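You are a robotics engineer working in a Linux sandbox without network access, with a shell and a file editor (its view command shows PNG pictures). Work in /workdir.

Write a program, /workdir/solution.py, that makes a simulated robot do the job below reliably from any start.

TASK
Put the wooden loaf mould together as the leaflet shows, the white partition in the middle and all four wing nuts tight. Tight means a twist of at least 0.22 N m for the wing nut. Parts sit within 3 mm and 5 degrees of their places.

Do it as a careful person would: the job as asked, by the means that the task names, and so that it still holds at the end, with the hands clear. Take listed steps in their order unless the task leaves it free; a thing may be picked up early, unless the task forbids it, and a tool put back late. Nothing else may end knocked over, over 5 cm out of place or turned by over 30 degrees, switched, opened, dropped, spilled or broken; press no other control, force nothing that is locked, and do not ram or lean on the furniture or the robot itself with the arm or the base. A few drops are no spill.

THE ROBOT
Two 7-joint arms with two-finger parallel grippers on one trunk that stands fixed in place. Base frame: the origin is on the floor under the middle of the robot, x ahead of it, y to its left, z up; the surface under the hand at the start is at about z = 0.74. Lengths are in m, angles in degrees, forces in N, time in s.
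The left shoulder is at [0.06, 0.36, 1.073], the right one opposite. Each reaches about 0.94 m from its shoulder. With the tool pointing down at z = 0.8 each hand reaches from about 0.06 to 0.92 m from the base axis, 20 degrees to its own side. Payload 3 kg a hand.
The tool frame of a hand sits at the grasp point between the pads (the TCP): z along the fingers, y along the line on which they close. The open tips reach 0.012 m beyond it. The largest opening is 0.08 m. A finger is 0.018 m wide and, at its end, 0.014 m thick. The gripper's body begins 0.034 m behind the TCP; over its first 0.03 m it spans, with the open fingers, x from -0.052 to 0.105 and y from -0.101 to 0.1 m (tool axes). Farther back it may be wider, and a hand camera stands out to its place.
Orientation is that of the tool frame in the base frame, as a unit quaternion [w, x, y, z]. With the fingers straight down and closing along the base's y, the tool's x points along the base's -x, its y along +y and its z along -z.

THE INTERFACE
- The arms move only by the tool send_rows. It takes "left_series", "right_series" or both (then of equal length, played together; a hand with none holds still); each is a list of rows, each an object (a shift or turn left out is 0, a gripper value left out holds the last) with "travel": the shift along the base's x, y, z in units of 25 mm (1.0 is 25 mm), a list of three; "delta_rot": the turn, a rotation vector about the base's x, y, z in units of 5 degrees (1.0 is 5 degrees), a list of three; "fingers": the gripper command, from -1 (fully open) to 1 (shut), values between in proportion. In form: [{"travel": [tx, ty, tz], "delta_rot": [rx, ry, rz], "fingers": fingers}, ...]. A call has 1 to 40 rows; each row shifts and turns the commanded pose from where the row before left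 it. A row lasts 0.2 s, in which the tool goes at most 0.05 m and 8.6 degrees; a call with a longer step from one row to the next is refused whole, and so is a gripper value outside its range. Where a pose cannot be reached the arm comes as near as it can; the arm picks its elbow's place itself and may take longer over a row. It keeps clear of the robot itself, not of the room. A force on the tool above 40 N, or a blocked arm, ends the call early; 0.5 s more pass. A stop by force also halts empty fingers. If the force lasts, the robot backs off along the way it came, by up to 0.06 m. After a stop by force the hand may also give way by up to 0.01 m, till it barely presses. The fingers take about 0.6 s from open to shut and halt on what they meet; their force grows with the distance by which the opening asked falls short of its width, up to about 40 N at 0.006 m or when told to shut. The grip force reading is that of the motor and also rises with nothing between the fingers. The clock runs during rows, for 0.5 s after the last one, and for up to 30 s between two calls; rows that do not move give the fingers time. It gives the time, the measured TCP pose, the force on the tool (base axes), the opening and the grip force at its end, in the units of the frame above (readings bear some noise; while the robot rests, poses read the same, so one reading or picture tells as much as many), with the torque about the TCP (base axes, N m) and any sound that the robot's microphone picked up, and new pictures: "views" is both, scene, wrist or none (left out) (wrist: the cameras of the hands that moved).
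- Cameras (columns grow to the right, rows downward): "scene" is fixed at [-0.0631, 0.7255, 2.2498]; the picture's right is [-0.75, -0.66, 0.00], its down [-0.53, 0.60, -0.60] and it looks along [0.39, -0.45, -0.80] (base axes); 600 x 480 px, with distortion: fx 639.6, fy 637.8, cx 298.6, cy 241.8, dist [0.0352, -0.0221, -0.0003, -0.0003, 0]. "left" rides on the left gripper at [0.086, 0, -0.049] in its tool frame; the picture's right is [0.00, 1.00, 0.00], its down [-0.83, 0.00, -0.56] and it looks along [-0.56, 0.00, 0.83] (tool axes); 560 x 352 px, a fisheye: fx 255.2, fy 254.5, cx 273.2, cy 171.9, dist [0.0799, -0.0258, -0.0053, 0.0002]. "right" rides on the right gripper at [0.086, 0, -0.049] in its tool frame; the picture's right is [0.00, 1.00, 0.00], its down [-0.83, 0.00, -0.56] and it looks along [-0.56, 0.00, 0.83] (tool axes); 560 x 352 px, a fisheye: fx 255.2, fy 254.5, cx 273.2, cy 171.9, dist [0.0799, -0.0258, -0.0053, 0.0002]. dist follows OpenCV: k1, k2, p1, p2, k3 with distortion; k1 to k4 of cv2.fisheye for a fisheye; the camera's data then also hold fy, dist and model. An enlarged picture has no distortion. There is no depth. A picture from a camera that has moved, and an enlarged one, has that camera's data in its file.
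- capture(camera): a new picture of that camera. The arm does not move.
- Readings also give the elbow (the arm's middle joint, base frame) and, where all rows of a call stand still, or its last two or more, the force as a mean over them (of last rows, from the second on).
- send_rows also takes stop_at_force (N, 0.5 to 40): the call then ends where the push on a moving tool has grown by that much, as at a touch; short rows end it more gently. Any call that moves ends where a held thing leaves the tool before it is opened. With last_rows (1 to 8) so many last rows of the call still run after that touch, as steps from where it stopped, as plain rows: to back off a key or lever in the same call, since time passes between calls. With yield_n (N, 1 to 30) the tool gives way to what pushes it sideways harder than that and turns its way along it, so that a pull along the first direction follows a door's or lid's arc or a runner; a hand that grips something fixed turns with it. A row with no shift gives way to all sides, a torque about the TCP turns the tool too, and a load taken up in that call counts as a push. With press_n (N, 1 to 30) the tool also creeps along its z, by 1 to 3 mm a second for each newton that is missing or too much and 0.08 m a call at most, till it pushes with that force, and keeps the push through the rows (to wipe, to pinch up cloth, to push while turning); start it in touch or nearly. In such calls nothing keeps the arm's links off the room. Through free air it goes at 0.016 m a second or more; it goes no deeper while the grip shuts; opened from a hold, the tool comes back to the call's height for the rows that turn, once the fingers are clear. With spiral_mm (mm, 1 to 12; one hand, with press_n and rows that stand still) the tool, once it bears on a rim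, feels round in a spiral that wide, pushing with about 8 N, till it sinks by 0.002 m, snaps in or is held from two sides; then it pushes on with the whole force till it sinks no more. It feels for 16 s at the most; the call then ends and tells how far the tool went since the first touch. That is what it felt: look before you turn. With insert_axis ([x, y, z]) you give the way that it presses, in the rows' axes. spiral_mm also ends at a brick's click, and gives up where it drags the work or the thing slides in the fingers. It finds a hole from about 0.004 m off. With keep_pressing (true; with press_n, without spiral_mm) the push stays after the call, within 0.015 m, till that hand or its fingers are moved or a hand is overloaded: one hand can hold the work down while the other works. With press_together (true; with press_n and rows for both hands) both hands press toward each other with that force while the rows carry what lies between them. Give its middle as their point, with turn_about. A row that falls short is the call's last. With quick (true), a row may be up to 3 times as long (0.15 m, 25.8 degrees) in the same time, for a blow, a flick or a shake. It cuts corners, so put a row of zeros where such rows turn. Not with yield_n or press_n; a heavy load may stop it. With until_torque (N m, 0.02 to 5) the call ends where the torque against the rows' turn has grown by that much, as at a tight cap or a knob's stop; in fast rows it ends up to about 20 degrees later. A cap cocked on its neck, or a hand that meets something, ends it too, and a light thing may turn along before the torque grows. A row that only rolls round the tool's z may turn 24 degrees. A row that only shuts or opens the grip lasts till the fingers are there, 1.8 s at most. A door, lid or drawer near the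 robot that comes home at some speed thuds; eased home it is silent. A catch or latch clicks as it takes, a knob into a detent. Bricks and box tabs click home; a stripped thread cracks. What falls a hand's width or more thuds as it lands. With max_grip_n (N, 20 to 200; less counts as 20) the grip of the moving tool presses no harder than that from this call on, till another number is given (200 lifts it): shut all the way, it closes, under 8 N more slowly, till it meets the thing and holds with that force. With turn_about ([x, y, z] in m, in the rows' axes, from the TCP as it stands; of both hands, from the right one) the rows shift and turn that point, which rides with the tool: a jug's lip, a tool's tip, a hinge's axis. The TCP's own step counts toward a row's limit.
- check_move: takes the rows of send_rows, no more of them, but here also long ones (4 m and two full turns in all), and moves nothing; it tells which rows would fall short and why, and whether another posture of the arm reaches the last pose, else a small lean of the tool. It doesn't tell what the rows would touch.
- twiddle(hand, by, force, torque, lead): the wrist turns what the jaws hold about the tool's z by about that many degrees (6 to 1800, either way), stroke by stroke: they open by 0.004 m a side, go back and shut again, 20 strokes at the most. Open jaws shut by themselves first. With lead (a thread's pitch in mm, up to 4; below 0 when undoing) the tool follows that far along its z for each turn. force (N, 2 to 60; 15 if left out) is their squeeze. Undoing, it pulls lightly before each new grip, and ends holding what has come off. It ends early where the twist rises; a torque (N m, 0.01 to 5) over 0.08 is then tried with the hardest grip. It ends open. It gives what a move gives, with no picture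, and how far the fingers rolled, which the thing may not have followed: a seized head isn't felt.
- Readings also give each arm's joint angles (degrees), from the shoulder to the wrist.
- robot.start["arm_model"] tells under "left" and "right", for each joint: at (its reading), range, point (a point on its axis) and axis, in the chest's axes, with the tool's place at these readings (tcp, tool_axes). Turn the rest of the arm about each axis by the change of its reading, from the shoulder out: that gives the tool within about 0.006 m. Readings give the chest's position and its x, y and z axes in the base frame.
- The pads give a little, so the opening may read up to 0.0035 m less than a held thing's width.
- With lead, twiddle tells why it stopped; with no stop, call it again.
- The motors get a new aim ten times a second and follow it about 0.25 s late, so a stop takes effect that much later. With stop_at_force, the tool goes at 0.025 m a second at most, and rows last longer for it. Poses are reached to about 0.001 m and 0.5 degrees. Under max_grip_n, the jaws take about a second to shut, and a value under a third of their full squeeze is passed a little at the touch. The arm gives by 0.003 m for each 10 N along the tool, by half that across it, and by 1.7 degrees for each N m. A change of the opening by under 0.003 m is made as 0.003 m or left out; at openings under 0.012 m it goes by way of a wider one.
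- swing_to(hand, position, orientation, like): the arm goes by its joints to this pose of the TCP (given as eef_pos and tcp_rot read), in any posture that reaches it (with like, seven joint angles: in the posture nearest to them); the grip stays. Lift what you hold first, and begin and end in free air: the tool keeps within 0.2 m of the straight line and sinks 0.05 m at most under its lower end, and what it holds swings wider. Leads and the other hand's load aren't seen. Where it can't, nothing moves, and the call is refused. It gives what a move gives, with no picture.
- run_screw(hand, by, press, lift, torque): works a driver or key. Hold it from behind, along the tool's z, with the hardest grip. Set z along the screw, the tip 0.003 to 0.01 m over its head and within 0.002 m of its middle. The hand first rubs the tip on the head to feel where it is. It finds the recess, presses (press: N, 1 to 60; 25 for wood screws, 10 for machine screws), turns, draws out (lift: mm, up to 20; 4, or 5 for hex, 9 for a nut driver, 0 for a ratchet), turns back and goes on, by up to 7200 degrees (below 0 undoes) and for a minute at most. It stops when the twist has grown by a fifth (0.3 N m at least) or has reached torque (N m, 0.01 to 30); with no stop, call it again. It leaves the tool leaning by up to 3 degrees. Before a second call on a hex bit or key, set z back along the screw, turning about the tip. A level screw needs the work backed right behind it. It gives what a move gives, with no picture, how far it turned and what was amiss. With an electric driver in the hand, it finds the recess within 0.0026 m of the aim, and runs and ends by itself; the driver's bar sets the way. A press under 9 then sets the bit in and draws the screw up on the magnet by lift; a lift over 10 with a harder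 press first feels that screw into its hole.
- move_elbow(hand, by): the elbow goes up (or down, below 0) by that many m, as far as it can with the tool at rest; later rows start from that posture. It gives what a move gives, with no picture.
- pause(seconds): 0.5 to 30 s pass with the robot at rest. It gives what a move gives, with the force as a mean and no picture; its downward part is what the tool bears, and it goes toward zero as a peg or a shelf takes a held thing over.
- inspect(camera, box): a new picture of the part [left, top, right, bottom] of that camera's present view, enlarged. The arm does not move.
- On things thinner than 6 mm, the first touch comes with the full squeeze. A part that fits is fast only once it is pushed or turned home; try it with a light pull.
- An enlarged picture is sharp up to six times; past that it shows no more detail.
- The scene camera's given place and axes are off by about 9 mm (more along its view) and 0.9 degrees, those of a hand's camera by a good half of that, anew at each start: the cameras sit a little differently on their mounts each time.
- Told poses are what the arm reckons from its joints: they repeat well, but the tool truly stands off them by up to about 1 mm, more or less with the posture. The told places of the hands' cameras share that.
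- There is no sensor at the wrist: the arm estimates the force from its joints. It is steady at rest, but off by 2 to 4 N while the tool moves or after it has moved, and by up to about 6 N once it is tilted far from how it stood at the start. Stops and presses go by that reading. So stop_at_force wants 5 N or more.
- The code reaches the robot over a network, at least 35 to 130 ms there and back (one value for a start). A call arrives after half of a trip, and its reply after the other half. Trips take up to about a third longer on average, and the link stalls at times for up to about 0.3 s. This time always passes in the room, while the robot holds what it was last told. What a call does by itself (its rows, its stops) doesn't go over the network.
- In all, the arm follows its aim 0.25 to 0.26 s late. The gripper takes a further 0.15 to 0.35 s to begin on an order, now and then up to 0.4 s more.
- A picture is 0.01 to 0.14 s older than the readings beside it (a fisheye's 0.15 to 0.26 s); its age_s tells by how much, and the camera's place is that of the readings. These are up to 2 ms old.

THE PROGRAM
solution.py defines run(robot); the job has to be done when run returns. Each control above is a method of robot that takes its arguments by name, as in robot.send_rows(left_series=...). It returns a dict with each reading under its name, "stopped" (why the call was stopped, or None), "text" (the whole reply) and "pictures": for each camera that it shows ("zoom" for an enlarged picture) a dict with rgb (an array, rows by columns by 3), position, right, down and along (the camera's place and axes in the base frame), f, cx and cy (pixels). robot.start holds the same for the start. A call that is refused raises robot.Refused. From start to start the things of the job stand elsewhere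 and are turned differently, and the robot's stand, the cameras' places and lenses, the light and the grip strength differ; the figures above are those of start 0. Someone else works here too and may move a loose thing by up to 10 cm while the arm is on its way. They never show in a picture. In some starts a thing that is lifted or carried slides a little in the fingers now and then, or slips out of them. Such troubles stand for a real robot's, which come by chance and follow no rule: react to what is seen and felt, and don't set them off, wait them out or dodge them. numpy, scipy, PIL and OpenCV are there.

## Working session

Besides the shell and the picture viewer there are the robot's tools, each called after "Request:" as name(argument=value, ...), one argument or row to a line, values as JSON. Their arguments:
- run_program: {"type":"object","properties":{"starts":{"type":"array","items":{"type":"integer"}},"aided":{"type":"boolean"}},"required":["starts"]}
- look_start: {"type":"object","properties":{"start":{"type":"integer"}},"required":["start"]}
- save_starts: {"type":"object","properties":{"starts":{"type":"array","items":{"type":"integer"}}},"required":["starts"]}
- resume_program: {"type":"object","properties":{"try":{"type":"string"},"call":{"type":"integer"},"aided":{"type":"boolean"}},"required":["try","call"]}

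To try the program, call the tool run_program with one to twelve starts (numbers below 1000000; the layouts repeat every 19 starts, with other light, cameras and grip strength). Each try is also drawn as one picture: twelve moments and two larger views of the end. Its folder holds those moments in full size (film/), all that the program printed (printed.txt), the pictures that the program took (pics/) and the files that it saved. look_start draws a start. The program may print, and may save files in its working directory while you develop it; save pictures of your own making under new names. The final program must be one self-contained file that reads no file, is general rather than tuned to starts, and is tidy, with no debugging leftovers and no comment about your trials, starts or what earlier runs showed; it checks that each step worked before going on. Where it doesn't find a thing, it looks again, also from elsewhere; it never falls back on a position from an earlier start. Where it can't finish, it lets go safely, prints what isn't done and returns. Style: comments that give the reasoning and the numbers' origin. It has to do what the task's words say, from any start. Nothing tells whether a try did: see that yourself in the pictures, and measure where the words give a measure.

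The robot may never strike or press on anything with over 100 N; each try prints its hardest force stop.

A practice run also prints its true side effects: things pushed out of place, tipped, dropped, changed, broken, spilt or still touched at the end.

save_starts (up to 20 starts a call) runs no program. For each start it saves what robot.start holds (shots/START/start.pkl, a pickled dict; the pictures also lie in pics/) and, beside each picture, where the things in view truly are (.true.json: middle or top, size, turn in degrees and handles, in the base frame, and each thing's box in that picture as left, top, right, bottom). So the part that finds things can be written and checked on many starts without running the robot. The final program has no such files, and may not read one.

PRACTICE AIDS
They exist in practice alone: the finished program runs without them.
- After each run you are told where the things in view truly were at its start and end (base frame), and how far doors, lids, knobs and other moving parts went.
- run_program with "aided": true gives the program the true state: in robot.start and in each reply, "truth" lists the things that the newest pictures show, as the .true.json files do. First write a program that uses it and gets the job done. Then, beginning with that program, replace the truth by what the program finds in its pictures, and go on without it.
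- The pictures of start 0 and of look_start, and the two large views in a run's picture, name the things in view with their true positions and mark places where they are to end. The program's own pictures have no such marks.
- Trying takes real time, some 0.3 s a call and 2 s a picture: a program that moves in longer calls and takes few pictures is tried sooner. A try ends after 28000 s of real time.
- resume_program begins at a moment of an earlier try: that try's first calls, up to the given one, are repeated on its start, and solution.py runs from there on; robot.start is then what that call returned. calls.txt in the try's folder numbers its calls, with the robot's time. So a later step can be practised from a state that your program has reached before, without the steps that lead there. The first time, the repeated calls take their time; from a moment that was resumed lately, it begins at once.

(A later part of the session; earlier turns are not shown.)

```bash
cd /workdir; cat src/13_parts.py src/15_cal.py src/16_nutfind.py src/17_find.py src/18_things.py
```

```text
# The parts, as measured in enlarged pictures (m). Each frame lies in the middle of the part's foot.
TABLE, BOARD, BASE_TOP, STUD_TOP = 0.74, 0.746, 0.757, 0.832
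HEIGHT, SIDE_HALF, WALL_HALF = 0.066, np.array([0.135, 0.012]), np.array([0.045, 0.005])
BASE_HALF, BOARD_HALF = np.array([0.145, 0.07]), np.array([0.155, 0.11])
SIDE_TOP = BASE_TOP + HEIGHT
STUD_X, STUD_Y, GROOVE_X = 0.118, 0.052, 0.096
STUDS = np.array([[x * STUD_X, y * STUD_Y, STUD_TOP - TABLE] for y in (-1, 1) for x in (-1, 1)])


def base_shape(board=True, foot=BASE_TOP):
    """The base's board and its studs, from the height foot on."""
    plank = [*-BASE_HALF, 0], [*BASE_HALF, BASE_TOP - TABLE]
    shape = Shape(0.008, plank, *[(top * [1, 1, 0] - 0.003 * (X + Y), top + 0.003 * (X + Y)) for top in STUDS])
    if board:
        shape.box(*plank)
    for x, y, z in STUDS:
        length = STUD_TOP - foot - 0.002
        shape.cones.append((np.array([x, y, foot - TABLE + 0.001]), 0.003, length, 0.003, 4 + int(length / 0.012)))
        shape.ring([x, y, z], 0.0021, Z, n=8)
    return shape


def stud_shape():
    """What shows of a stud above a side; its frame lies in the stud's top."""
    shape = Shape(0.001)
    shape.cones.append((-0.0085 * Z, 0.003, 0.0072, 0.003, 8))
    shape.ring(0 * Z, 0.0021, Z, n=12)
    return shape


def side_shape():
    """A side; its grooves are in its +y face."""
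    shape = Shape(0.008, [(*-SIDE_HALF, 0), (*SIDE_HALF, HEIGHT)])
    (x, y), top, half, floor = SIDE_HALF, HEIGHT, 0.0055, SIDE_HALF[1] - 0.006
    shape.edge([-x, -y, top], [x, -y, top], Z, -Y)
    shape.block([-x, -y, 0], [x, floor, top])
    ends = [-x] + [g + s * half for g in (-GROOVE_X, 0, GROOVE_X) for s in (-1, 1)] + [x]
    for a, b in zip(ends[::2], ends[1::2]):
        shape.edge([a, y, top], [b, y, top], Z, Y)
        shape.block([a, 0, 0], [b, y, top])
    for a, b in zip(ends[1::2], ends[2::2]):
        shape.edge([a, floor, top], [b, floor, top], Z, Y, 0.004)
        for at, face in ((a, X), (b, -X)):
            shape.edge([at, floor, top], [at, y, top], Z, face, 0.003)
            shape.edge([at, y, 0.014], [at, y, top], Y, face, 0.016)
    for s in (-1, 1):
        shape.edge([s * x, -y, top], [s * x, y, top], Z, s * X, 0.004)
        shape.ring([s * STUD_X, 0, top - 0.0001], 0.0038, Z, n=12)
        for t in (-1, 1):
            shape.edge([s * x, t * y, 0], [s * x, t * y, top], s * X, t * Y)
    return shape


def wall_shape():
    """An end wall or the partition, with its length along x."""
    shape = Shape(0.005, [(*-WALL_HALF, 0), (*WALL_HALF, HEIGHT)])
    shape.box([*-WALL_HALF, 0], [*WALL_HALF, HEIGHT], [{'-z', s} for s in ('-x', '+x', '-y', '+y')])
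    return shape


def board_shape(slots, pegs, plank=True):
    """A parts board: four cleats round each slot for a wall, and pegs for nuts; both given by their y."""
    top = BOARD - TABLE
    cleats = [np.sort([[x - 0.009, y + s * 0.0055, top], [x + 0.009, y + s * 0.0125, top + 0.012]], 0)
              for y in slots for x in (0.012, 0.068) for s in (-1, 1)]
    pins = [((-0.108, y - 0.003, top), (-0.102, y + 0.003, top + 0.009)) for y in pegs]
    shape = Shape(0.008 if plank else 0.005, [(*-BOARD_HALF, 0), (*BOARD_HALF, top)], *cleats, *pins)
    for corners in cleats:
        shape.box(*corners, [{'-z', s} for s in ('-x', '+x', '-y', '+y')])
    for y in pegs:
        shape.cones.append((np.array([-0.105, y, top]), 0.0025, 0.008, 0.0025, 3))
    if plank:
        shape.box([*-BOARD_HALF, 0], [*BOARD_HALF, top], [{'-z', s} for s in ('-x', '+x', '-y', '+y')])
    return shape


WING = np.array([[6.9, 2.8], [10.9, 4.4], [17.2, 11.2], [17.6, 16.4], [14.5, 19.2], [9.7, 17.5], [5.8, 11.6]]) / 1000
BOSS = (0.0075, 0.0112, 0.006)  # radius at the foot, height, radius at the top
NUT_MIDDLE = 0.010 * Z


def nut_shape(wing=WING, boss=BOSS, half=0.0017):
    """A wing nut: z from its seat to its wings, x along them. The wings' outline is radius, height."""
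    shape = Shape(0.0016, [(-0.007, -0.007, 0), (0.007, 0.007, 0.0112)], [(-0.0176, -0.0017, 0.009), (0.0176, 0.0017, 0.019)],
                  [(-0.012, -0.0017, 0.004), (0.012, 0.0017, 0.009)])
    r0, height, r1 = boss
    shape.ring(0 * Z, r0, -Z, rim=True, n=24)
    shape.ring(0 * Z, 0.0043, -Z, n=12)
    shape.ring(height * Z, r1, Z, rim=True, n=20)
    shape.ring(height * Z, 0.0033, Z, n=8)
    shape.cones.append((0 * Z, r0, height, r1, 7))
    round_ = [turn(Z, a) for a in range(0, 360, 30)]
    shape.solid([Z, -Z] + [R @ [height, 0, r0 - r1] for R in round_],
                [height * Z, 0 * Z] + [R @ [0.97 * r0, 0, 0] for R in round_])
    for s in (-1, 1):
        corners = np.array([[s * r, 0, z] for r, z in wing])
        rims = unit(np.cross(np.diff(corners, axis=0), -s * Y))
        for face in (Y, -Y):
            for a, b, rim in zip(corners, np.roll(corners, -1, 0), [*rims, face]):
                shape.edge(a + half * face, b + half * face, face, rim)
        shape.solid([*rims, Y, -Y, -s * X], [*corners[:-1], half * Y, -half * Y, s * 0.005 * X])
    return shape


BASE, STUD, SIDE, WALL, NUT = base_shape(), stud_shape(), side_shape(), wall_shape(), nut_shape()
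LUMP = Shape(1, [(-0.017, -0.017, 0), (0.017, 0.017, 0.02)])  # a nut not yet looked at closely
BOARDS = [board_shape([0.03], [0.065, -0.005]), board_shape([-0.005, -0.075], [0.005, -0.065])]


def feature_pairs(views):
    """Features matched between views: both views' numbers and both rays."""
    sift = cv2.SIFT_create(contrastThreshold=0.015, enable_precise_upscale=True)
    found = []
    for view in views:
        keys, looks = sift.detectAndCompute(cv2.cvtColor(view.rgb, cv2.COLOR_RGB2GRAY), None)
        found.append((view.bearing(np.array([k.pt for k in keys])), looks))
    pairs = []
    for i, (rays_i, looks_i) in enumerate(found):
        for j, (rays_j, looks_j) in enumerate(found[:i]):
            for best, second in cv2.BFMatcher().knnMatch(looks_i, looks_j, k=2):
                a, b = rays_i[best.queryIdx], rays_j[best.trainIdx]
                if best.distance < 0.78 * second.distance and a @ b < 0.9999:  # else it rides with the hand
                    pairs.append([i, j, *a, *b])
    pairs = np.array(pairs)
    return pairs[:, 0].astype(int), pairs[:, 1].astype(int), pairs[:, 2:5], pairs[:, 5:8]


def cross_rays(views, pairs):
    """For each pair of rays: the angle by which they miss, their meeting point and its least range."""
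    i, j, a, b = pairs
    places, axes = np.array([v.p for v in views]), np.array([v.R for v in views])
    a, b = np.einsum('nij,nj->ni', axes[i], a), np.einsum('nij,nj->ni', axes[j], b)
    base, normal = places[j] - places[i], np.cross(a, b)
    square = (normal ** 2).sum(1) + 1e-12
    range_a, range_b = [(np.cross(base, ray) * normal).sum(1) / square for ray in (b, a)]
    miss = (base * normal).sum(1) / np.sqrt(square) / np.hypot(range_a, range_b)
    return miss, places[i] + a * range_a[:, None], np.minimum(range_a, range_b)


def pad_shape(opening):
    """Where each black pad borders on its white finger, and its far edge; in the tool frame."""
    shape = Shape(0.001)
    for s in (-1, 1):
        for a, b in (((9.0, 9.43, 8.5), (9.0, 9.43, -6.33)), ((9.0, 8.03, -6.33), (-7.68, 8.03, -6.33)),
                     ((-7.68, 2, -6.33), (-7.68, 7, -6.33))):
            shape.edge(*((np.array(end) / 1000 + opening / 2 * Y) * [1, s, 1] for end in (a, b)), X)
    return shape


def pad_shift(pads, views):
    """The shift (tool axes, within 6 mm) at which the pads' edges part black from white best."""
    points, tangents = pads.marks[:, 0], pads.marks[:, 1]
    outward = np.where(np.abs(tangents[:, 1:2]) > 0.9, -X, np.sign(points[:, 1:2]) * Y) * 0.0006
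    shifts = np.mgrid[-6:6.1:0.6, -6:6.1:0.6, -6:6.1:0.6].reshape(3, -1).T / 1000
    contrast = 0
    for view in views:
        seen = view.inside(view.tool(points))
        white, black = (sample(view.tones(1.6)[0][..., 1], view.project(view.tool(
            (points + s * outward)[seen] + shifts[:, None]))) for s in (1, -1))
        contrast = contrast + np.minimum(white - black, 0.6).sum(1)
    return shifts[contrast.argmax()]


def calibrate(views, pad_views):
    """The mount's error (shift, turn; camera axes), and the points that the views have in common.

    Matched rays have to meet, which tells the turn well; the pads, 0.1 m off, then tell the shift.
    """
    pairs = feature_pairs(views)
    miss, points, near = cross_rays([v.correct(np.zeros(6)) for v in views], pairs)
    keep = (np.abs(miss) < 0.06) & (near > 0.12) & (near < 0.9) & (points[:, 2] < 1.03)
    pairs = [part[keep] for part in pairs]
    tool, pads, sightings = pad_views[0].tool, pad_shape(pad_views[0].opening), []

    def misses(fix):
        for view in views + pad_views:
            view.correct(fix)
        return np.r_[cross_rays(views, pairs)[0], 8 * edge_misses(sightings, tool) if sightings else []]

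    fix = np.zeros(6)
    for scale, reach in ((0.015, 0), (0.004, 0), (0.001, 0), (0.003, 0.001), (0.001, 0.0004)):
        if reach and not sightings:
            fix[:3] -= MOUNT.T @ pad_shift(pads, pad_views)
            misses(fix)
        if reach:
            sightings = edge_sightings(pads, tool, pad_views, reach, fingers=False)
        fix = least_squares(misses, fix, loss='cauchy', f_scale=scale, x_scale=[1e-3] * 3 + [3e-3] * 3).x
        misses(fix)
    miss, points, _ = cross_rays(views, pairs)
    if (np.abs(miss) < 0.002).sum() < 60 or not sightings or np.median(np.abs(edge_misses(sightings, tool))) > 0.0002:
        raise Trouble('the hand camera could not be calibrated')
    return fix, points[np.abs(miss) < 0.002]


def edge_layers(view, plane, half, cell, near=None, fine=3):
    """Edges of the picture laid onto a plane (x, y within half of its origin), in 12 layers by direction.

    Each cell tells the strongest such edge within about one cell of it, from 0 to 1.
    """
    xs, ys = ((np.arange((2 * n + 1) * fine) - (2 * n + 1) * fine // 2) * cell / fine for n in half)
    points = plane(np.stack([*np.meshgrid(xs, ys), np.zeros((len(ys), len(xs)))], -1))
    coarse = cell / fine * view.f[0] / (near or np.linalg.norm(plane.p - view.p))  # px of the picture a step
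    tones = cv2.GaussianBlur(sample(view.tones(0.6 * coarse)[0], view.project(points)), (0, 0), 0.7)
    gx, gy = (cv2.Sobel(tones, cv2.CV_32F, *d, scale=max(1, 0.7 / coarse) / 8) for d in ((1, 0), (0, 1)))
    c, s = (gx * gx - gy * gy).sum(2), (2 * gx * gy).sum(2)
    power = np.hypot(c, s) + 1e-9
    strength = power / (power + 0.035 ** 2)
    layers = []
    for a in np.arange(12) * np.pi / 6:
        layer = strength * np.maximum((c * np.float32(np.cos(a)) + s * np.float32(np.sin(a))) / power, 0) ** 4
        layer = cv2.blur(cv2.dilate(layer, np.ones((fine, fine))), (fine, fine))
        layers.append(layer[fine // 2::fine, fine // 2::fine])
    return np.array(layers)


def layer_of(tangents):
    """The layer that holds edges with these tangents (x, y)."""
    return np.round(np.arctan2(tangents[..., 0], -tangents[..., 1]) * 12 / np.pi).astype(int) % 12


class NutLooks:
    """How a nut looks from all sides, to find its pose without a guess at how it lies."""
    def __init__(self):
        k = np.arange(400) + 0.5  # evenly over the sphere, 10 degrees apart
        z, a = 1 - k / 200, k * np.pi * (1 + 5 ** 0.5)
        self.sides = np.stack([np.sqrt(1 - z * z) * np.cos(a), np.sqrt(1 - z * z) * np.sin(a), z], 1)
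        looks = [np.array(NUT.seen_from(NUT_MIDDLE + 0.2 * side)) for side in self.sides]
        looks = np.array([look[:, np.linspace(0, look.shape[1] - 1, 56).astype(int)] for look in looks])
        self.points, self.tangents = looks[:, 0] - NUT_MIDDLE, looks[:, 1]
        # A half turn about its axis changes nothing, so half of the sides may face up.
        self.turns = np.array([turn(Z, yaw) @ facing(0 * Z, side).R.T for side in self.sides if side[1] > 0
                               for yaw in range(0, 360, 12)])

    def search(self, views, guess, reach=0.018, heights=(0.745, 0.76)):
        """The best poses of a nut whose middle is within reach of the guess."""
        n, m = int(reach / 0.001) + 4, 23
        grid = np.mgrid[-reach:reach + 1e-6:0.001, -reach:reach + 1e-6:0.001, heights[0]:heights[1] + 1e-6:0.0025]
        places = grid.reshape(3, -1).T + [guess[0], guess[1], 0]
        total = np.zeros((len(self.turns), len(places)), np.float32)
        for view in views:
            plane = facing(places.mean(0), view.p)
            layers = edge_layers(view, plane, (n + m, n + m), 0.001)
            layers = (255 * np.clip(layers - 0.5 * layers.mean(0), 0, 1)).astype(np.uint8)  # clutter counts less
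            windows = np.lib.stride_tricks.sliding_window_view(layers, (2 * n + 1, 2 * n + 1), (1, 2)).copy()
            R = plane.R.T @ self.turns
            side = (R[:, 2] @ self.sides.T).argmax(1)
            at = np.round(self.points[side] @ R.transpose(0, 2, 1) / 0.001).astype(int) + m
            layer = layer_of(self.tangents[side] @ R.transpose(0, 2, 1))
            scores = np.zeros((len(R), 2 * n + 1, 2 * n + 1), np.uint16)
            for i in range(at.shape[1]):
                scores += windows[layer[:, i], at[:, i, 1], at[:, i, 0]]
            shift = np.clip(np.round(plane.inv()(places) / 0.001).astype(int) + n, 0, 2 * n)
            total += scores[:, shift[:, 1], shift[:, 0]]
        best, where = total.max(1) / (255 * 56 * len(views)), total.argmax(1)
        found = []
        for i in np.argsort(-best)[:150]:
            R = self.turns[i]
            if all(angle(R[:, 2], p.R[:, 2]) > 18 or abs(R[:, 0] @ p.R[:, 0]) < 0.95 for p in found):
                found.append(Pose(places[where[i]] - R @ NUT_MIDDLE, R))
        return found[:6]


def fit_nut(guesses, views, slack, others=(), axes=np.eye(3)):
    """The best fit of a nut from these guesses: its pose and the share of its edges found in place.

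    Its edges lie so close together that a fit may catch on the wrong ones, so the best is shaken and fitted again.
    """
    fits = [fit(NUT, guess, views, (0.002, 0.0012, 0.0008, 0.0006), slack, others, axes)[:2] for guess in guesses]
    best = max(fits, key=lambda f: f[1])
    log('   find', sorted([round(f[1], 2) for f in fits])[-4:])
    for shake in np.random.default_rng(0).normal(size=(40, 6)) * np.r_[[0.0007] * 3, np.radians([4] * 3)]:
        middle = nudged(best[0] @ Pose(NUT_MIDDLE), shake)
        best = max(best, fit(NUT, middle @ Pose(-NUT_MIDDLE), views, (0.0012, 0.0008, 0.0006, 0.0006), slack, others, axes)[:2],
                   key=lambda f: f[1])
    return best
class EdgeMap:
    """The edges that the views agree on at one height; those of other heights smear out."""
    def __init__(self, views, height, middle, half, others=(), cell=0.003):
        n = (np.array(half) / cell).astype(int)
        self.cell, corner = cell, np.array(middle[:2]) - n * cell
        self.places = np.stack([*np.meshgrid(*(np.arange(2 * k + 1) * cell + c for k, c in zip(n, corner))),
                                np.full(2 * n[::-1] + 1, height)], -1)
        total = np.zeros((12, *self.places.shape[:2]), np.float32)
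        count = np.full(self.places.shape[:2], 0.7)  # a cell that only one view sees counts for less
        for view in views:
            depth, under = view.p[2] - height, (view.p[:2] - corner) / cell
            low, high = (np.clip(under + s * 1.4 * depth / cell, 0, 2 * n).astype(int) for s in (-1, 1))
            k = (high - low) // 2
            if k.min() < 6:
                continue
            part = np.s_[low[1]:low[1] + 2 * k[1] + 1, low[0]:low[0] + 2 * k[0] + 1]
            points = self.places[part][::3, ::3]
            steep = unit(view.p - points)[..., 2] > 0.55
            seen = in_the_open(view, points.reshape(-1, 3), others).reshape(steep.shape) & steep
            seen = cv2.resize(np.float32(seen), tuple(int(v) for v in 2 * k + 1))
            total[:, part[0], part[1]] += seen * edge_layers(view, Pose(self.places[part][k[1], k[0]]), k, cell, depth)
            count[part] += seen
        self.layers = np.float32(total / count)

    def tangles(self, count):
        """Places of nut size with edges in all directions, each with its score."""
        layers = np.sort([cv2.GaussianBlur(layer, (0, 0), 0.007 / self.cell) for layer in self.layers], 0)
        score = layers[:6].mean(0)
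        return [(self.places[at], score[at]) for at in peaks(score, int(0.018 / self.cell), count)]

    def rectangles(self, half, count, foot):
        """The best poses of a thing whose top has these half sizes and whose foot is at that height."""
        marks = []
        for i, along in enumerate((X, Y)):
            for t in np.linspace(-1, 1, 2 * int(half[i] / 0.012) + 5)[1:-1]:
                marks += [(t * half[i] * along + s * half[1 - i] * (X + Y - along), along) for s in (-1, 1)]
        points, tangents = np.array(marks).transpose(1, 0, 2)
        pad, (h, w) = int(np.hypot(*half) / self.cell) + 2, self.layers.shape[1:]
        layers = 255 * np.clip(self.layers - 0.5 * self.layers.mean(0), 0, 1)  # clutter counts less
        layers = np.pad(layers.astype(np.uint8), ((0, 0), (pad, pad), (pad, pad)))
        best, turned = np.zeros((h, w), np.uint16), np.zeros((h, w))
        for yaw in np.arange(0, 180, np.degrees(self.cell / half[0])):
            R, score = turn(Z, yaw), np.zeros((h, w), np.uint16)
            for (i, j, _), k in zip(np.round(points @ R.T / self.cell).astype(int) + pad, layer_of(tangents @ R.T)):
                score += layers[k, j:j + h, i:i + w]
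            turned[score > best] = yaw
            best = np.maximum(best, score)
        return [flat(*self.places[at][:2], foot, turned[at]) for at in peaks(best, 5, count)]


def peaks(image, radius, count):
    """The highest cells that top all others within the radius."""
    image = np.float32(image) + np.linspace(0, 1e-3, image.size, dtype=np.float32).reshape(image.shape)
    rows, columns = np.nonzero(image == cv2.dilate(image, np.ones((2 * radius + 1,) * 2, np.uint8)))
    order = np.argsort(-image[rows, columns])[:count]
    return list(zip(rows[order], columns[order]))


class Thing:
    """Something on the table, as last seen. Once it is part of the mould, seat is its pose on the base."""
    def __init__(self, name, shape, pose, support=1.0):
        self.name, self.shape, self.pose, self.support, self.seat = name, shape, pose, support, None

    @property
    def body(self):
        return self.shape.body.at(self.pose)


def screens(things, but=None):
    return [(thing.shape, thing.pose) for thing in things if thing is not but and thing.shape is not NUT]


def both_ways(poses):
    return [pose.turned(Z, flip) for pose in poses for flip in (0, 180)]


def best_matches(name, shapes, guesses, views, count, others):
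    """Up to count things of these shapes, fitted from the guessed poses, that keep clear of each other."""
    found = [Thing(name, shape, *fit(shape, guess, views, (0.006, 0.003, 0.0015), (0.01, 0.01, 0.004, 1, 1, 4),
                                     screens(others))[:2]) for shape in shapes for guess in guesses]
    chosen = []
    for thing in sorted(found, key=lambda t: -t.support):
        if thing.support > 0.43 and all(thing.body.gap(other.body) > -0.004 for other in chosen + others):
            chosen.append(thing)
    return chosen[:count]


def brightness(wall, views, others):
    """The median grey value of a wall's faces and top."""
    marks = [((x, s * WALL_HALF[1], z), s * Y) for x in (-0.03, 0, 0.03) for z in (0.03, 0.05) for s in (-1, 1)]
    points, normals = np.array(marks + [((x, 0, HEIGHT), Z) for x in (-0.03, 0, 0.03)]).transpose(1, 0, 2)
    points, normals, greys = wall.pose(points), normals @ wall.pose.R.T, []
    for view in views:
        seen = in_the_open(view, points, screens(others, wall)) & ((unit(view.p - points) * normals).sum(1) > 0.3)
        greys += list(sample(view.rgb, view.project(points))[seen].mean(1))
    return np.median(greys)


def find_leaflet(points):
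    """The leaflet as a slab through the points that stand higher than any part; a list of one or none."""
    high = points[(points[:, 2] > 0.77) & (np.abs(points[:, 1]) < 0.5) & (points[:, 0] < 1.15)]
    top = high[high[:, 2] > 0.85]
    if len(top) < 8:
        return []
    best = np.zeros(len(high), bool)
    for a, b, c in top[np.random.default_rng(0).integers(len(top), size=(300, 3))]:
        near = np.abs((high - a) @ unit(np.cross(b - a, c - a) + 1e-9)) < 0.004
        best = max(best, near, key=np.sum)
    sheet = high[best]
    normal = np.linalg.svd(sheet - sheet.mean(0), full_matrices=False)[2][2]
    normal *= np.sign(normal[2])
    across = unit(np.cross(Z, normal))
    frame = Pose(sheet.mean(0), np.array([across, np.cross(normal, across), normal]).T)
    wide = np.sort(frame.inv()(sheet)[:, 0])
    low, high = (np.array([TABLE, 1.01]) - frame.p[2]) / frame.R[2, 1]
    # The sheet is 0.42 m wide, so it can't reach farther than that from either end of its print.
    left, right = min(wide[-2] - 0.42, wide[1]), max(wide[1] + 0.42, wide[-2])
    return [Thing('leaflet', Shape(1, [(left, low, -0.1), (right, high, 0.003)]), frame)]
```

```bash
cd /workdir; cat src/20_kin.py src/30_arm.py src/40_bench.py
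```

```text
class Chain:
    """An arm's kinematics from robot.start['arm_model'], in the base frame."""
    REST = np.radians([0, -10, 0, 130, 0, 58, 0])  # elbow up, as the arms start

    def __init__(self, model, chest):
        self.at = np.radians(model['at'])
        short = np.outer([7, 7, 7, 2, 7, 7, 7], [1, -1])  # of the stops; near things need the elbow's whole fold
        self.low, self.high = np.radians(model['range'] + short).T
        self.point = np.array(model['point']) + chest
        self.axis = unit(np.array(model['axis']))
        self.K = np.array([np.cross(np.eye(3), a) for a in self.axis])
        self.KK = self.K @ self.K
        u, _, vt = np.linalg.svd(np.array(model['tool_axes']).T)
        self.tool = Pose(np.array(model['tcp']) + chest, u @ vt)
        self.clockwise = np.sign(self.axis[6] @ self.tool.R[:, 2])  # the last joint's way, seen along the fingers

    def fk(self, q):
        """The tool's pose, and each joint's point and axis."""
        d = (q - self.at)[:, None, None]
        turns = np.eye(3) + np.sin(d) * self.K + (1 - np.cos(d)) * self.KK
        R, t = np.eye(3), np.zeros(3)
        points, axes = np.empty((7, 3)), np.empty((7, 3))
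        for i in range(7):
            points[i], axes[i] = R @ self.point[i] + t, R @ self.axis[i]
            R = R @ turns[i]
            t = points[i] - R @ self.point[i]
        return Pose(t, R) @ self.tool, points, axes

    def forearm(self, q):
        joints = self.fk(q)[1]
        return rod(joints[3], joints[5], 0.06) + rod(joints[5], joints[6], 0.05)

    def ik(self, q, goal, rest=None, steps=40):
        """Joints near q for this pose, with the elbow drawn toward rest if given; or None."""
        q = np.array(q, float)
        for i in range(steps):
            tool, points, axes = self.fk(q)
            e = np.concatenate([goal.p - tool.p, 0.3 * cv2.Rodrigues(goal.R @ tool.R.T)[0].ravel()])
            J = np.concatenate([np.cross(axes, tool.p - points).T, 0.3 * axes.T])
            inv = J.T @ np.linalg.inv(J @ J.T + 2e-4 * np.eye(6))
            dq = inv @ e
            if rest is not None and i < steps - 15:
                pull = 0.3 * (rest - q) * [1, 1, 1, 1, 1, 1, 0]
                dq += pull - inv @ (J @ pull)
            elif np.abs(e).max() < 2e-4:
                return q
            q = np.clip(q + dq / max(1, np.abs(dq).max() / 0.4), self.low, self.high)
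        return None

    def strain(self, q):
        """How awkward a posture is: far from rest, near a stop, or nearly stretched."""
        near = np.maximum(0.25 - np.minimum(q - self.low, self.high - q), 0)
        return np.linalg.norm((q - self.REST)[:6]) + 4 * near.sum()

    def postures(self, goal):
        """Elbow-up postures that reach the pose, the easiest first."""
        found = []
        for roll in (-45, -150, 60):
            q = self.ik(np.r_[self.REST[:6], np.radians(roll)], goal, self.REST)
            if q is not None and all(np.abs(q - other).max() > 0.5 for other in found):
                found.append(q)
        return sorted(found, key=self.strain)




NEAREST, FARTHEST = 0.35, 0.785  # how far from its shoulder a hand works with ease, fingers down


class Arm:
    """One arm with its gripper and camera."""
    def __init__(self, bench, name):
        self.bench, self.robot, self.name = bench, bench.robot, name
        start = self.robot.start
        self.chain = Chain(start['arm_model'][name], np.array(start['chest position']))
        self.sign = 1 if name == 'left' else -1
        self.fix = np.zeros(6)  # the camera mount's error
        self.load, self.hold = None, None  # what it carries, and that thing's pose in the tool frame
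        self.aim, self.parked = self.pose, False

    def read(self, what):
        return np.array(self.bench.state[f'{self.name}_{what}'], float)

    @property
    def pose(self):
        w, x, y, z = self.read('tcp_rot')
        return Pose(self.read('eef_pos'), Rot.from_quat([x, y, z, w]).as_matrix())

    @property
    def q(self):
        return np.radians(self.read('joint angles'))

    @property
    def opening(self):
        return float(self.read('opening'))

    def stretch(self, point):
        """How far out from the shoulder a point lies; with the fingers straight down 0.805 m is the limit."""
        return np.linalg.norm((point - self.chain.point[0])[:2])

    def outward(self, point):
        return unit((point - self.chain.point[0]) * [1, 1, 0])

    def call(self, control, **arguments):
        """Work a control of the robot; gives why it was cut short, or None."""
        self.bench.state = getattr(self.robot, control)(**arguments)
        stopped = self.bench.state['stopped']
        if stopped:
            self.aim = self.pose
        if self.load and (self.opening < 0.003 or 'left the tool' in (stopped or '')):
            lost, self.load = self.load, None
            raise Lost(f'the {lost.name} slipped out of the fingers')
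        return stopped

    def send(self, rows, **options):
        for i in range(0, len(rows), 40):
            stopped = self.call('send_rows', **{self.name + '_series': rows[i:i + 40]}, **options)
            if stopped:
                return stopped
            for one in rows[i:i + 40]:
                self.aim = nudged(self.aim, np.r_[np.multiply(one['travel'], 0.025), np.radians(one['delta_rot']) * 5])
            # The tool lands up to 0.7 mm off the commanded pose, so a reading corrects our account only in part.
            way, swing = self.aim.gap(self.pose)
            self.aim = self.pose if way > 0.003 or swing > 1.5 else self.aim.toward(self.pose, 0.25)
        return None

    def line(self, *goals, step=0.03, spin=8.0, still=1, **options):
        """Straight moves through these poses, at most step (m) and spin (degrees) a row."""
        rows, here = [], self.aim
        for goal in goals:
            way, swing = goal.p - here.p, rotvec(goal.R @ here.R.T)
            rolls = not way.any() and np.linalg.norm(np.cross(swing, here.R[:, 2])) < 1e-6
            n = max(np.linalg.norm(way) / step, np.linalg.norm(swing) / (23 if rolls else spin))
            n = int(max(1, np.ceil(n - 1e-6)))
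            rows += [row(way / n, swing / n)] * n
            here = goal
        return self.send(rows + [row()] * still, **options)

    def shift(self, by, **options):
        return self.line(self.aim.moved(by), **options)

    def roll_rows(self, degrees, pace=23):
        """Rows that roll clockwise about the tool's own z, which may go 24 degrees a row."""
        n = int(max(1, np.ceil(abs(degrees) / pace)))
        return [row(spin=self.aim.R[:, 2] * degrees / n)] * n

    def fingers(self, opening, **options):
        return self.send([row(opening=opening)], **options)

    def swing(self, goal, q):
        x, y, z, w = Rot.from_matrix(goal.R).as_quat().tolist()
        if self.call('swing_to', hand=self.name, position=goal.p.tolist(), orientation=[w, x, y, z],
                     like=np.degrees(q).tolist()):
            raise Trouble('the arm was stopped on its way')
        self.aim = goal

    def body(self, pose, opening=None, q=None):
        """The hand with its load at this pose, and the forearm too if the joints are given."""
        body = HAND + Boxes(*finger_corners(self.opening if opening is None else opening))
        body = (body + self.load.shape.body.at(self.hold) if self.load else body).at(pose)
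        return body if q is None else body + self.chain.forearm(q)

    def corners(self, end, q, room):
        """Poses above a way's end that can be reached from it in a line: (level, cost, pose, joints)."""
        need, found = min(0.018, self.body(end).gap(room) - 0.001), []
        for height in (0, 0.87, 0.92, 0.97, 1.03, 1.1):
            for out in (0, 0.05, -0.06, -0.14):
                pose = end.moved(out * self.outward(end.p) + max(height - end.p[2], 0) * Z)
                joints = self.chain.ik(q, pose)
                if joints is not None and all(self.body(end.toward(pose, t)).gap(room) >= need
                                              for t in (0.2, 0.4, 0.6, 0.8, 1)):
                    found.append((height, pose.p[2] + abs(out), pose, joints))
        return found

    def route(self, goal, q):
        """Poses that lead to the goal clear of everything: up, across and down, as low as may be.

        Across, the tool goes as the joints would, so that none meets a stop. The last joint's share
        is rolled apart, before or after, or else the arm would spread it over its elbow.
        """
        room = self.bench.room(self)
        ups, downs = self.corners(self.aim, self.q, room), self.corners(goal, q, room)
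        pairs = [(up[1] + down[1], up[2:], down[2:]) for up in ups for down in downs if up[0] == down[0]]
        for _, (a, qa), (b, qb) in sorted(pairs, key=lambda pair: pair[0]):
            roll = np.degrees(qb[6] - qa[6]) * self.chain.clockwise
            n = int(max(1, a.gap(b)[0] / 0.035, np.abs(qb - qa)[:6].max() / 0.12)) + 1
            rolls = np.linspace(0, roll, int(abs(roll) / (14 if self.load else 22)) + 2)
            needs = [min(0.018, self.body(end).gap(room) - 0.001) for end in (a, b)]
            for early in (True, False):
                joints = [np.r_[q6, (qb if early else qa)[6]] for q6 in np.linspace(qa[:6], qb[:6], n + 1)[1:-1]]
                across = [self.chain.fk(q7)[0] for q7 in joints]
                first = [a.turned(a.R[:, 2], d) for d in rolls[1:]] if early else []
                last = [] if early else [b.turned(b.R[:, 2], d - roll) for d in rolls[:-1]]
                poses, joints = first + across + last, [None] * len(first) + joints + [None] * len(last)
                if all(self.body(pose, q=q7).gap(room) >= np.interp(t, [0, 0.2, 0.8, 1], [needs[0], 0.018, 0.018, needs[1]])
                       for pose, q7, t in zip(poses, joints, np.linspace(0, 1, len(poses) + 2)[1:])):
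                    # It rests a row at each corner, which the arm would cut otherwise.
                    return [a] * (1 + (a.p != self.aim.p).any()) + poses + [b] * (1 + (b.p != goal.p).any()) + [goal]
        raise Trouble('there is no clear way for the hand')

    def travel(self, goal, q=None):
        """Go through free air to a pose well clear of things."""
        self.bench.make_way(self)
        if q is None:
            postures = self.chain.postures(goal)
            if not postures:
                raise Trouble('a pose is out of reach')
            q = min(postures, key=lambda p: self.chain.strain(p) + 0.1 * abs(p[6] - self.q[6]))
        stopped = self.line(*self.route(goal, q), step=0.045, spin=8.5, still=2)
        sunk = self.chain.fk(q)[1][3, 2] - self.read('elbow')[2]
        log('   travel', 't', self.bench.state['t'], goal.p, 'off %.1f %.1f' % (self.pose.gap(goal)[0] * 1000, self.pose.gap(goal)[1]), 'elbow %.2f sunk %.2f q7 %.0f' % (np.linalg.norm(self.read('elbow') - self.chain.fk(q)[1][3]), sunk, np.degrees(self.q - q)[6]), stopped or '')
        if stopped:
            raise Trouble('the hand was stopped on its way')
        way, swing = self.pose.gap(goal)
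        if way > 0.005 or swing > 2.5:
            self.swing(goal, q)  # the arm has picked another posture and met a stop
        elif sunk > 0.04:
            self.call('move_elbow', hand=self.name, by=float(sunk))
            log('   elbow %.2f q7 %.0f' % (np.linalg.norm(self.read('elbow') - self.chain.fk(q)[1][3]), np.degrees(self.q - q)[6]), self.bench.state['t'], self.pose.gap(goal))
            self.aim = self.pose

    def view(self, pic):
        return View(pic, self.fix, self.pose.p, self.opening)

    def rest(self):
        """Let the arm come to rest and the pictures, up to 0.26 s old, catch up with it."""
        self.call('pause', seconds=0.5)

    def look(self):
        self.rest()
        return self.view(self.robot.capture(camera=self.name)['pictures'][self.name])

    def zoom(self, points):
        """An enlarged picture round these points; a box of 58 px is the sharp six times."""
        right, down, along = (self.pose.R @ MOUNT).T
        eye = self.view(dict(self.robot.start['pictures'][self.name], right=right, down=down, along=along))
        uv = eye.project(points)
        half = np.clip(np.ptp(uv, axis=0).max(), 58, eye.h - 2) / 2
        mid = np.clip((uv.min(0) + uv.max(0)) / 2, half, np.array([eye.w, eye.h]) - half)
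        box = [int(v) for v in (*(mid - half), *(mid + half))]
        return self.view(self.robot.inspect(camera=self.name, box=box)['pictures']['zoom'])


def row(shift=(0, 0, 0), spin=(0, 0, 0), opening=None):
    """One row of send_rows from a shift (m), a turn (degrees) and an opening (m)."""
    made = {'travel': [float(v) / 0.025 for v in shift], 'delta_rot': [float(v) / 5 for v in spin]}
    if opening is not None:
        made['fingers'] = float(np.clip(1 - opening / 0.04, -1, 1))
    return made


def camera_at(place, yaw, lean):
    """The tool pose that puts the hand camera at this place."""
    axes = hand_axes(yaw, lean)
    return Pose(np.array(place) - axes @ CAMERA, axes)


def cube(middle, half):
    return middle + half * np.array([[i, j, k] for i in (-1, 1) for j in (-1, 1) for k in (-1, 1)])


# Camera place, yaw and lean for the left hand's survey; the right hand's is its mirror image. The views
# cover that half of the table from all round, with the hand above anything that stands there.
SURVEY = [((0.42, 0.36, 1.17), 0, 15), ((0.62, 0.36, 1.16), 0, 38), ((0.60, 0.47, 1.17), -75, 5),
          ((0.66, 0.25, 1.2), -165, 20), ((0.58, 0.2, 1.09), -100, 35), ((0.58, 0.08, 1.18), 70, 25),
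          ((0.42, 0.06, 1.15), 0, 5)]
AREA = (0.58, 0.0), (0.33, 0.6)  # middle and half sizes of the part of the table that the hands can reach
WOOD = 'base', 'side', 'end wall', 'partition'


class Bench:
    """The two arms and what is known of the things before them."""
    def __init__(self, robot):
        self.robot, self.state = robot, robot.start
        self.arms = [Arm(self, 'left'), Arm(self, 'right')]
        self.things, self.points, self.surveys = [], np.zeros((0, 3)), 0

    def named(self, *names):
        return [thing for thing in self.things if thing.name in names]

    def loose(self, *names):
        return [thing for thing in self.named(*names) if not thing.seat]

    def seated(self, *names):
        return [thing for thing in self.named(*names) if thing.seat]

    @property
    def base(self):
        return self.named('base')[0]

    def mould(self):
        """The wooden parts put together so far, as one shape in the base's frame."""
        shape = Shape(1)
        for part in self.seated(*WOOD):
            shape.add(part.shape, part.seat)
        return shape

    def place_mould(self, pose):
        for part in self.seated(*WOOD, 'nut'):
            part.pose = pose @ part.seat

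    def room(self, arm, *but):
        """Everything that this arm's hand could meet."""
        bodies = [thing.body for thing in self.things if thing not in (arm.load, *but)]
        bodies += [other.body(other.pose) for other in self.arms if other is not arm]
        return sum(bodies, Boxes([(0.2, -1, 0.6), (1.3, 1, TABLE)]))

    def free_spots(self, arm, taker):
        """Places that both arms reach where a thing may be set down: on the boards or between them."""
        boards, room = self.named('board'), self.room(arm)
        spots = [board.pose([x, y, BOARD - TABLE]) for board in boards
                 for x in np.linspace(-0.127, 0.127, 9) for y in np.linspace(-0.082, 0.082, 5)]
        # The table's own edges aren't looked for; what lies between the things on it is table.
        corners = [thing.pose(cube(0, np.r_[half, 0]))[:, :2] for thing, half in
                   [(self.base, BASE_HALF)] + [(board, BOARD_HALF) for board in boards]]
        table = cv2.convexHull(np.float32(np.concatenate(corners)))
        spots += [np.array([x, y, TABLE]) for x in np.arange(0.33, 0.8, 0.035) for y in np.arange(-0.4, 0.4, 0.035)
                  if cv2.pointPolygonTest(table, (x, y), True) > 0.03]
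        return [spot for spot in spots if all(NEAREST < one.stretch(spot) < FARTHEST - 0.02 for one in (arm, taker))
                and Boxes([spot + [-0.02, -0.02, 0.0035], spot + [0.02, 0.02, 0.05]]).gap(room) > 0]

    def park(self, arm):
        if not arm.parked:
            arm.travel(Pose([0.33, 0.52 * arm.sign, 1.08], hand_axes(25 * arm.sign)))
            arm.parked = True

    def make_way(self, arm):
        """Only one arm is over the table at a time."""
        if arm.parked:
            for other in self.arms:
                self.park(other)
            arm.parked = False

    def look_over(self, arm):
        """Pictures of the arm's half of the table; the first ones also calibrate its camera."""
        self.make_way(arm)
        arm.fingers(0.08)
        views, aside = [], (0, 1, -1)[self.surveys % 3]  # each survey looks from somewhat other places
        for (x, y, z), yaw, lean in SURVEY:
            pose = camera_at([x, (y + 0.025 * aside) * arm.sign, z], (yaw + 10 * aside) * arm.sign, lean)
            arm.swing(pose, arm.chain.postures(pose)[0])
            arm.rest()
            views.append(arm.look())
        if not arm.fix.any():
            pads = [arm.zoom(arm.pose(cube(np.array([0, side * 0.046, 0.001]), np.array([0.014, 0.014, 0.017]))))
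                    for side in (-1, 1)]
            arm.fix, points = calibrate(views, pads)
            log('fix', arm.name, arm.fix, len(points))
            self.points = np.r_[self.points, points]
        return views

    def survey(self):
        """Look over the whole table."""
        try:
            for arm in self.arms:
                self.park(arm)
            views = [view for arm in self.arms for view in self.look_over(arm)]
        finally:
            self.surveys += 1
        dump('survey%d' % self.surveys, [(pk(v), self.arms[i // 7].fix) for i, v in enumerate(views)])
        self.find_parts(views)

    def find_parts(self, views):
        """Find the mould as far as it is built, the loose wooden parts, the boards and the leaflet."""
        tops, lows = (EdgeMap(views, height, *AREA) for height in (0.81, 0.75))
        guesses = lows.rectangles(BASE_HALF, 4, TABLE)
        if self.things:
            was = self.base.pose
            guesses = [was] + [guess for guess in both_ways(guesses) if guess.R[:, 0] @ was.R[:, 0] > 0]
        found = best_matches('base', [self.mould() if self.things else BASE], guesses, views, 1, [])
        if not found:
            raise Lost('the base was not found')
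        if not self.things:
            self.things = found
            self.base.seat = Pose()
        self.place_mould(found[0].pose)
        log('mould', found[0].pose.p, found[0].support)
        boards = [board.pose for board in self.named('board')]
        things = self.things = [part for part in self.seated(*WOOD, 'nut') if self.in_place(part, views)]
        things += find_leaflet(self.points)
        sides, walls = 2 - len(self.named('side')), 3 - len(self.named('end wall', 'partition'))
        if sides:
            things += best_matches('side', [SIDE], both_ways(tops.rectangles(SIDE_HALF, 8, 0.745)), views, sides, things)
        if walls:
            things += best_matches('end wall', [WALL], tops.rectangles(WALL_HALF, 10, 0.745), views, walls, things)
        # A board's edges are faint, so each wall, if it stands in its cleats, also tells where one might lie.
        boards += both_ways(lows.rectangles(BOARD_HALF, 5, TABLE) + [
            Pose(wall.pose([s * 0.04, s * y, 0]) * [1, 1, 0] + TABLE * Z, wall.pose.R)
            for wall in self.loose('end wall') for y in (0.03, -0.005) for s in (-1, 1)])
        things += best_matches('board', BOARDS, boards, views, 2, things)
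        for board in self.named('board'):
            board.pose = flat(*board.pose.p[:2], TABLE, heading(board.pose.R[:, 0]))
        for thing in things:
            log('found', thing.name, thing.pose.p, heading(thing.pose.R[:, 0]), thing.support)
        if len(self.named(*WOOD)) < 6:
            raise Lost('not all the wooden parts were found')
        if not self.named('partition'):
            max(self.loose('end wall'), key=lambda wall: brightness(wall, views, things)).name = 'partition'

    def in_place(self, part, views):
        """Whether the pictures show a side or wall where it was put."""
        if part.name in ('base', 'nut'):
            return True
        pose, support, _ = fit(part.shape, part.pose, views, (0.003, 0.0015), (0.003, 0.003, 0.003, 1, 1, 2),
                               screens(self.seated(*WOOD), part))
        log('   in place', part.name, (part.pose.inv() @ pose).p * 1000, support)
        return support > 0.3

    def refit(self, shape, pose, views, others=(), reaches=(0.004, 0.002, 0.001, 0.0007)):
        """The pose of a standing thing, fitted anew; None if it is not there any more."""
        new, support, count = fit(shape, pose, views, reaches, (0.005, 0.005, 0.0007, 0.1, 0.1, 2), others)
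        log('   refit', (new.p - pose.p) * 1000, rotvec(new.R @ pose.R.T).round(2), support, count)
        keep('refit', views[0], shape, new)
        return new if support > 0.4 and count > 20 else None

    def refit_mould(self, views, arm):
        others = [thing for thing in self.things if thing not in self.seated(*WOOD)]
        if arm.load:
            arm.load.pose = arm.pose @ arm.hold
        pose = self.refit(self.mould(), self.base.pose, views, screens(others), (0.006, 0.003, 0.0015, 0.001))
        if not pose:
            raise Lost('the mould has been moved')
        self.place_mould(pose)
```

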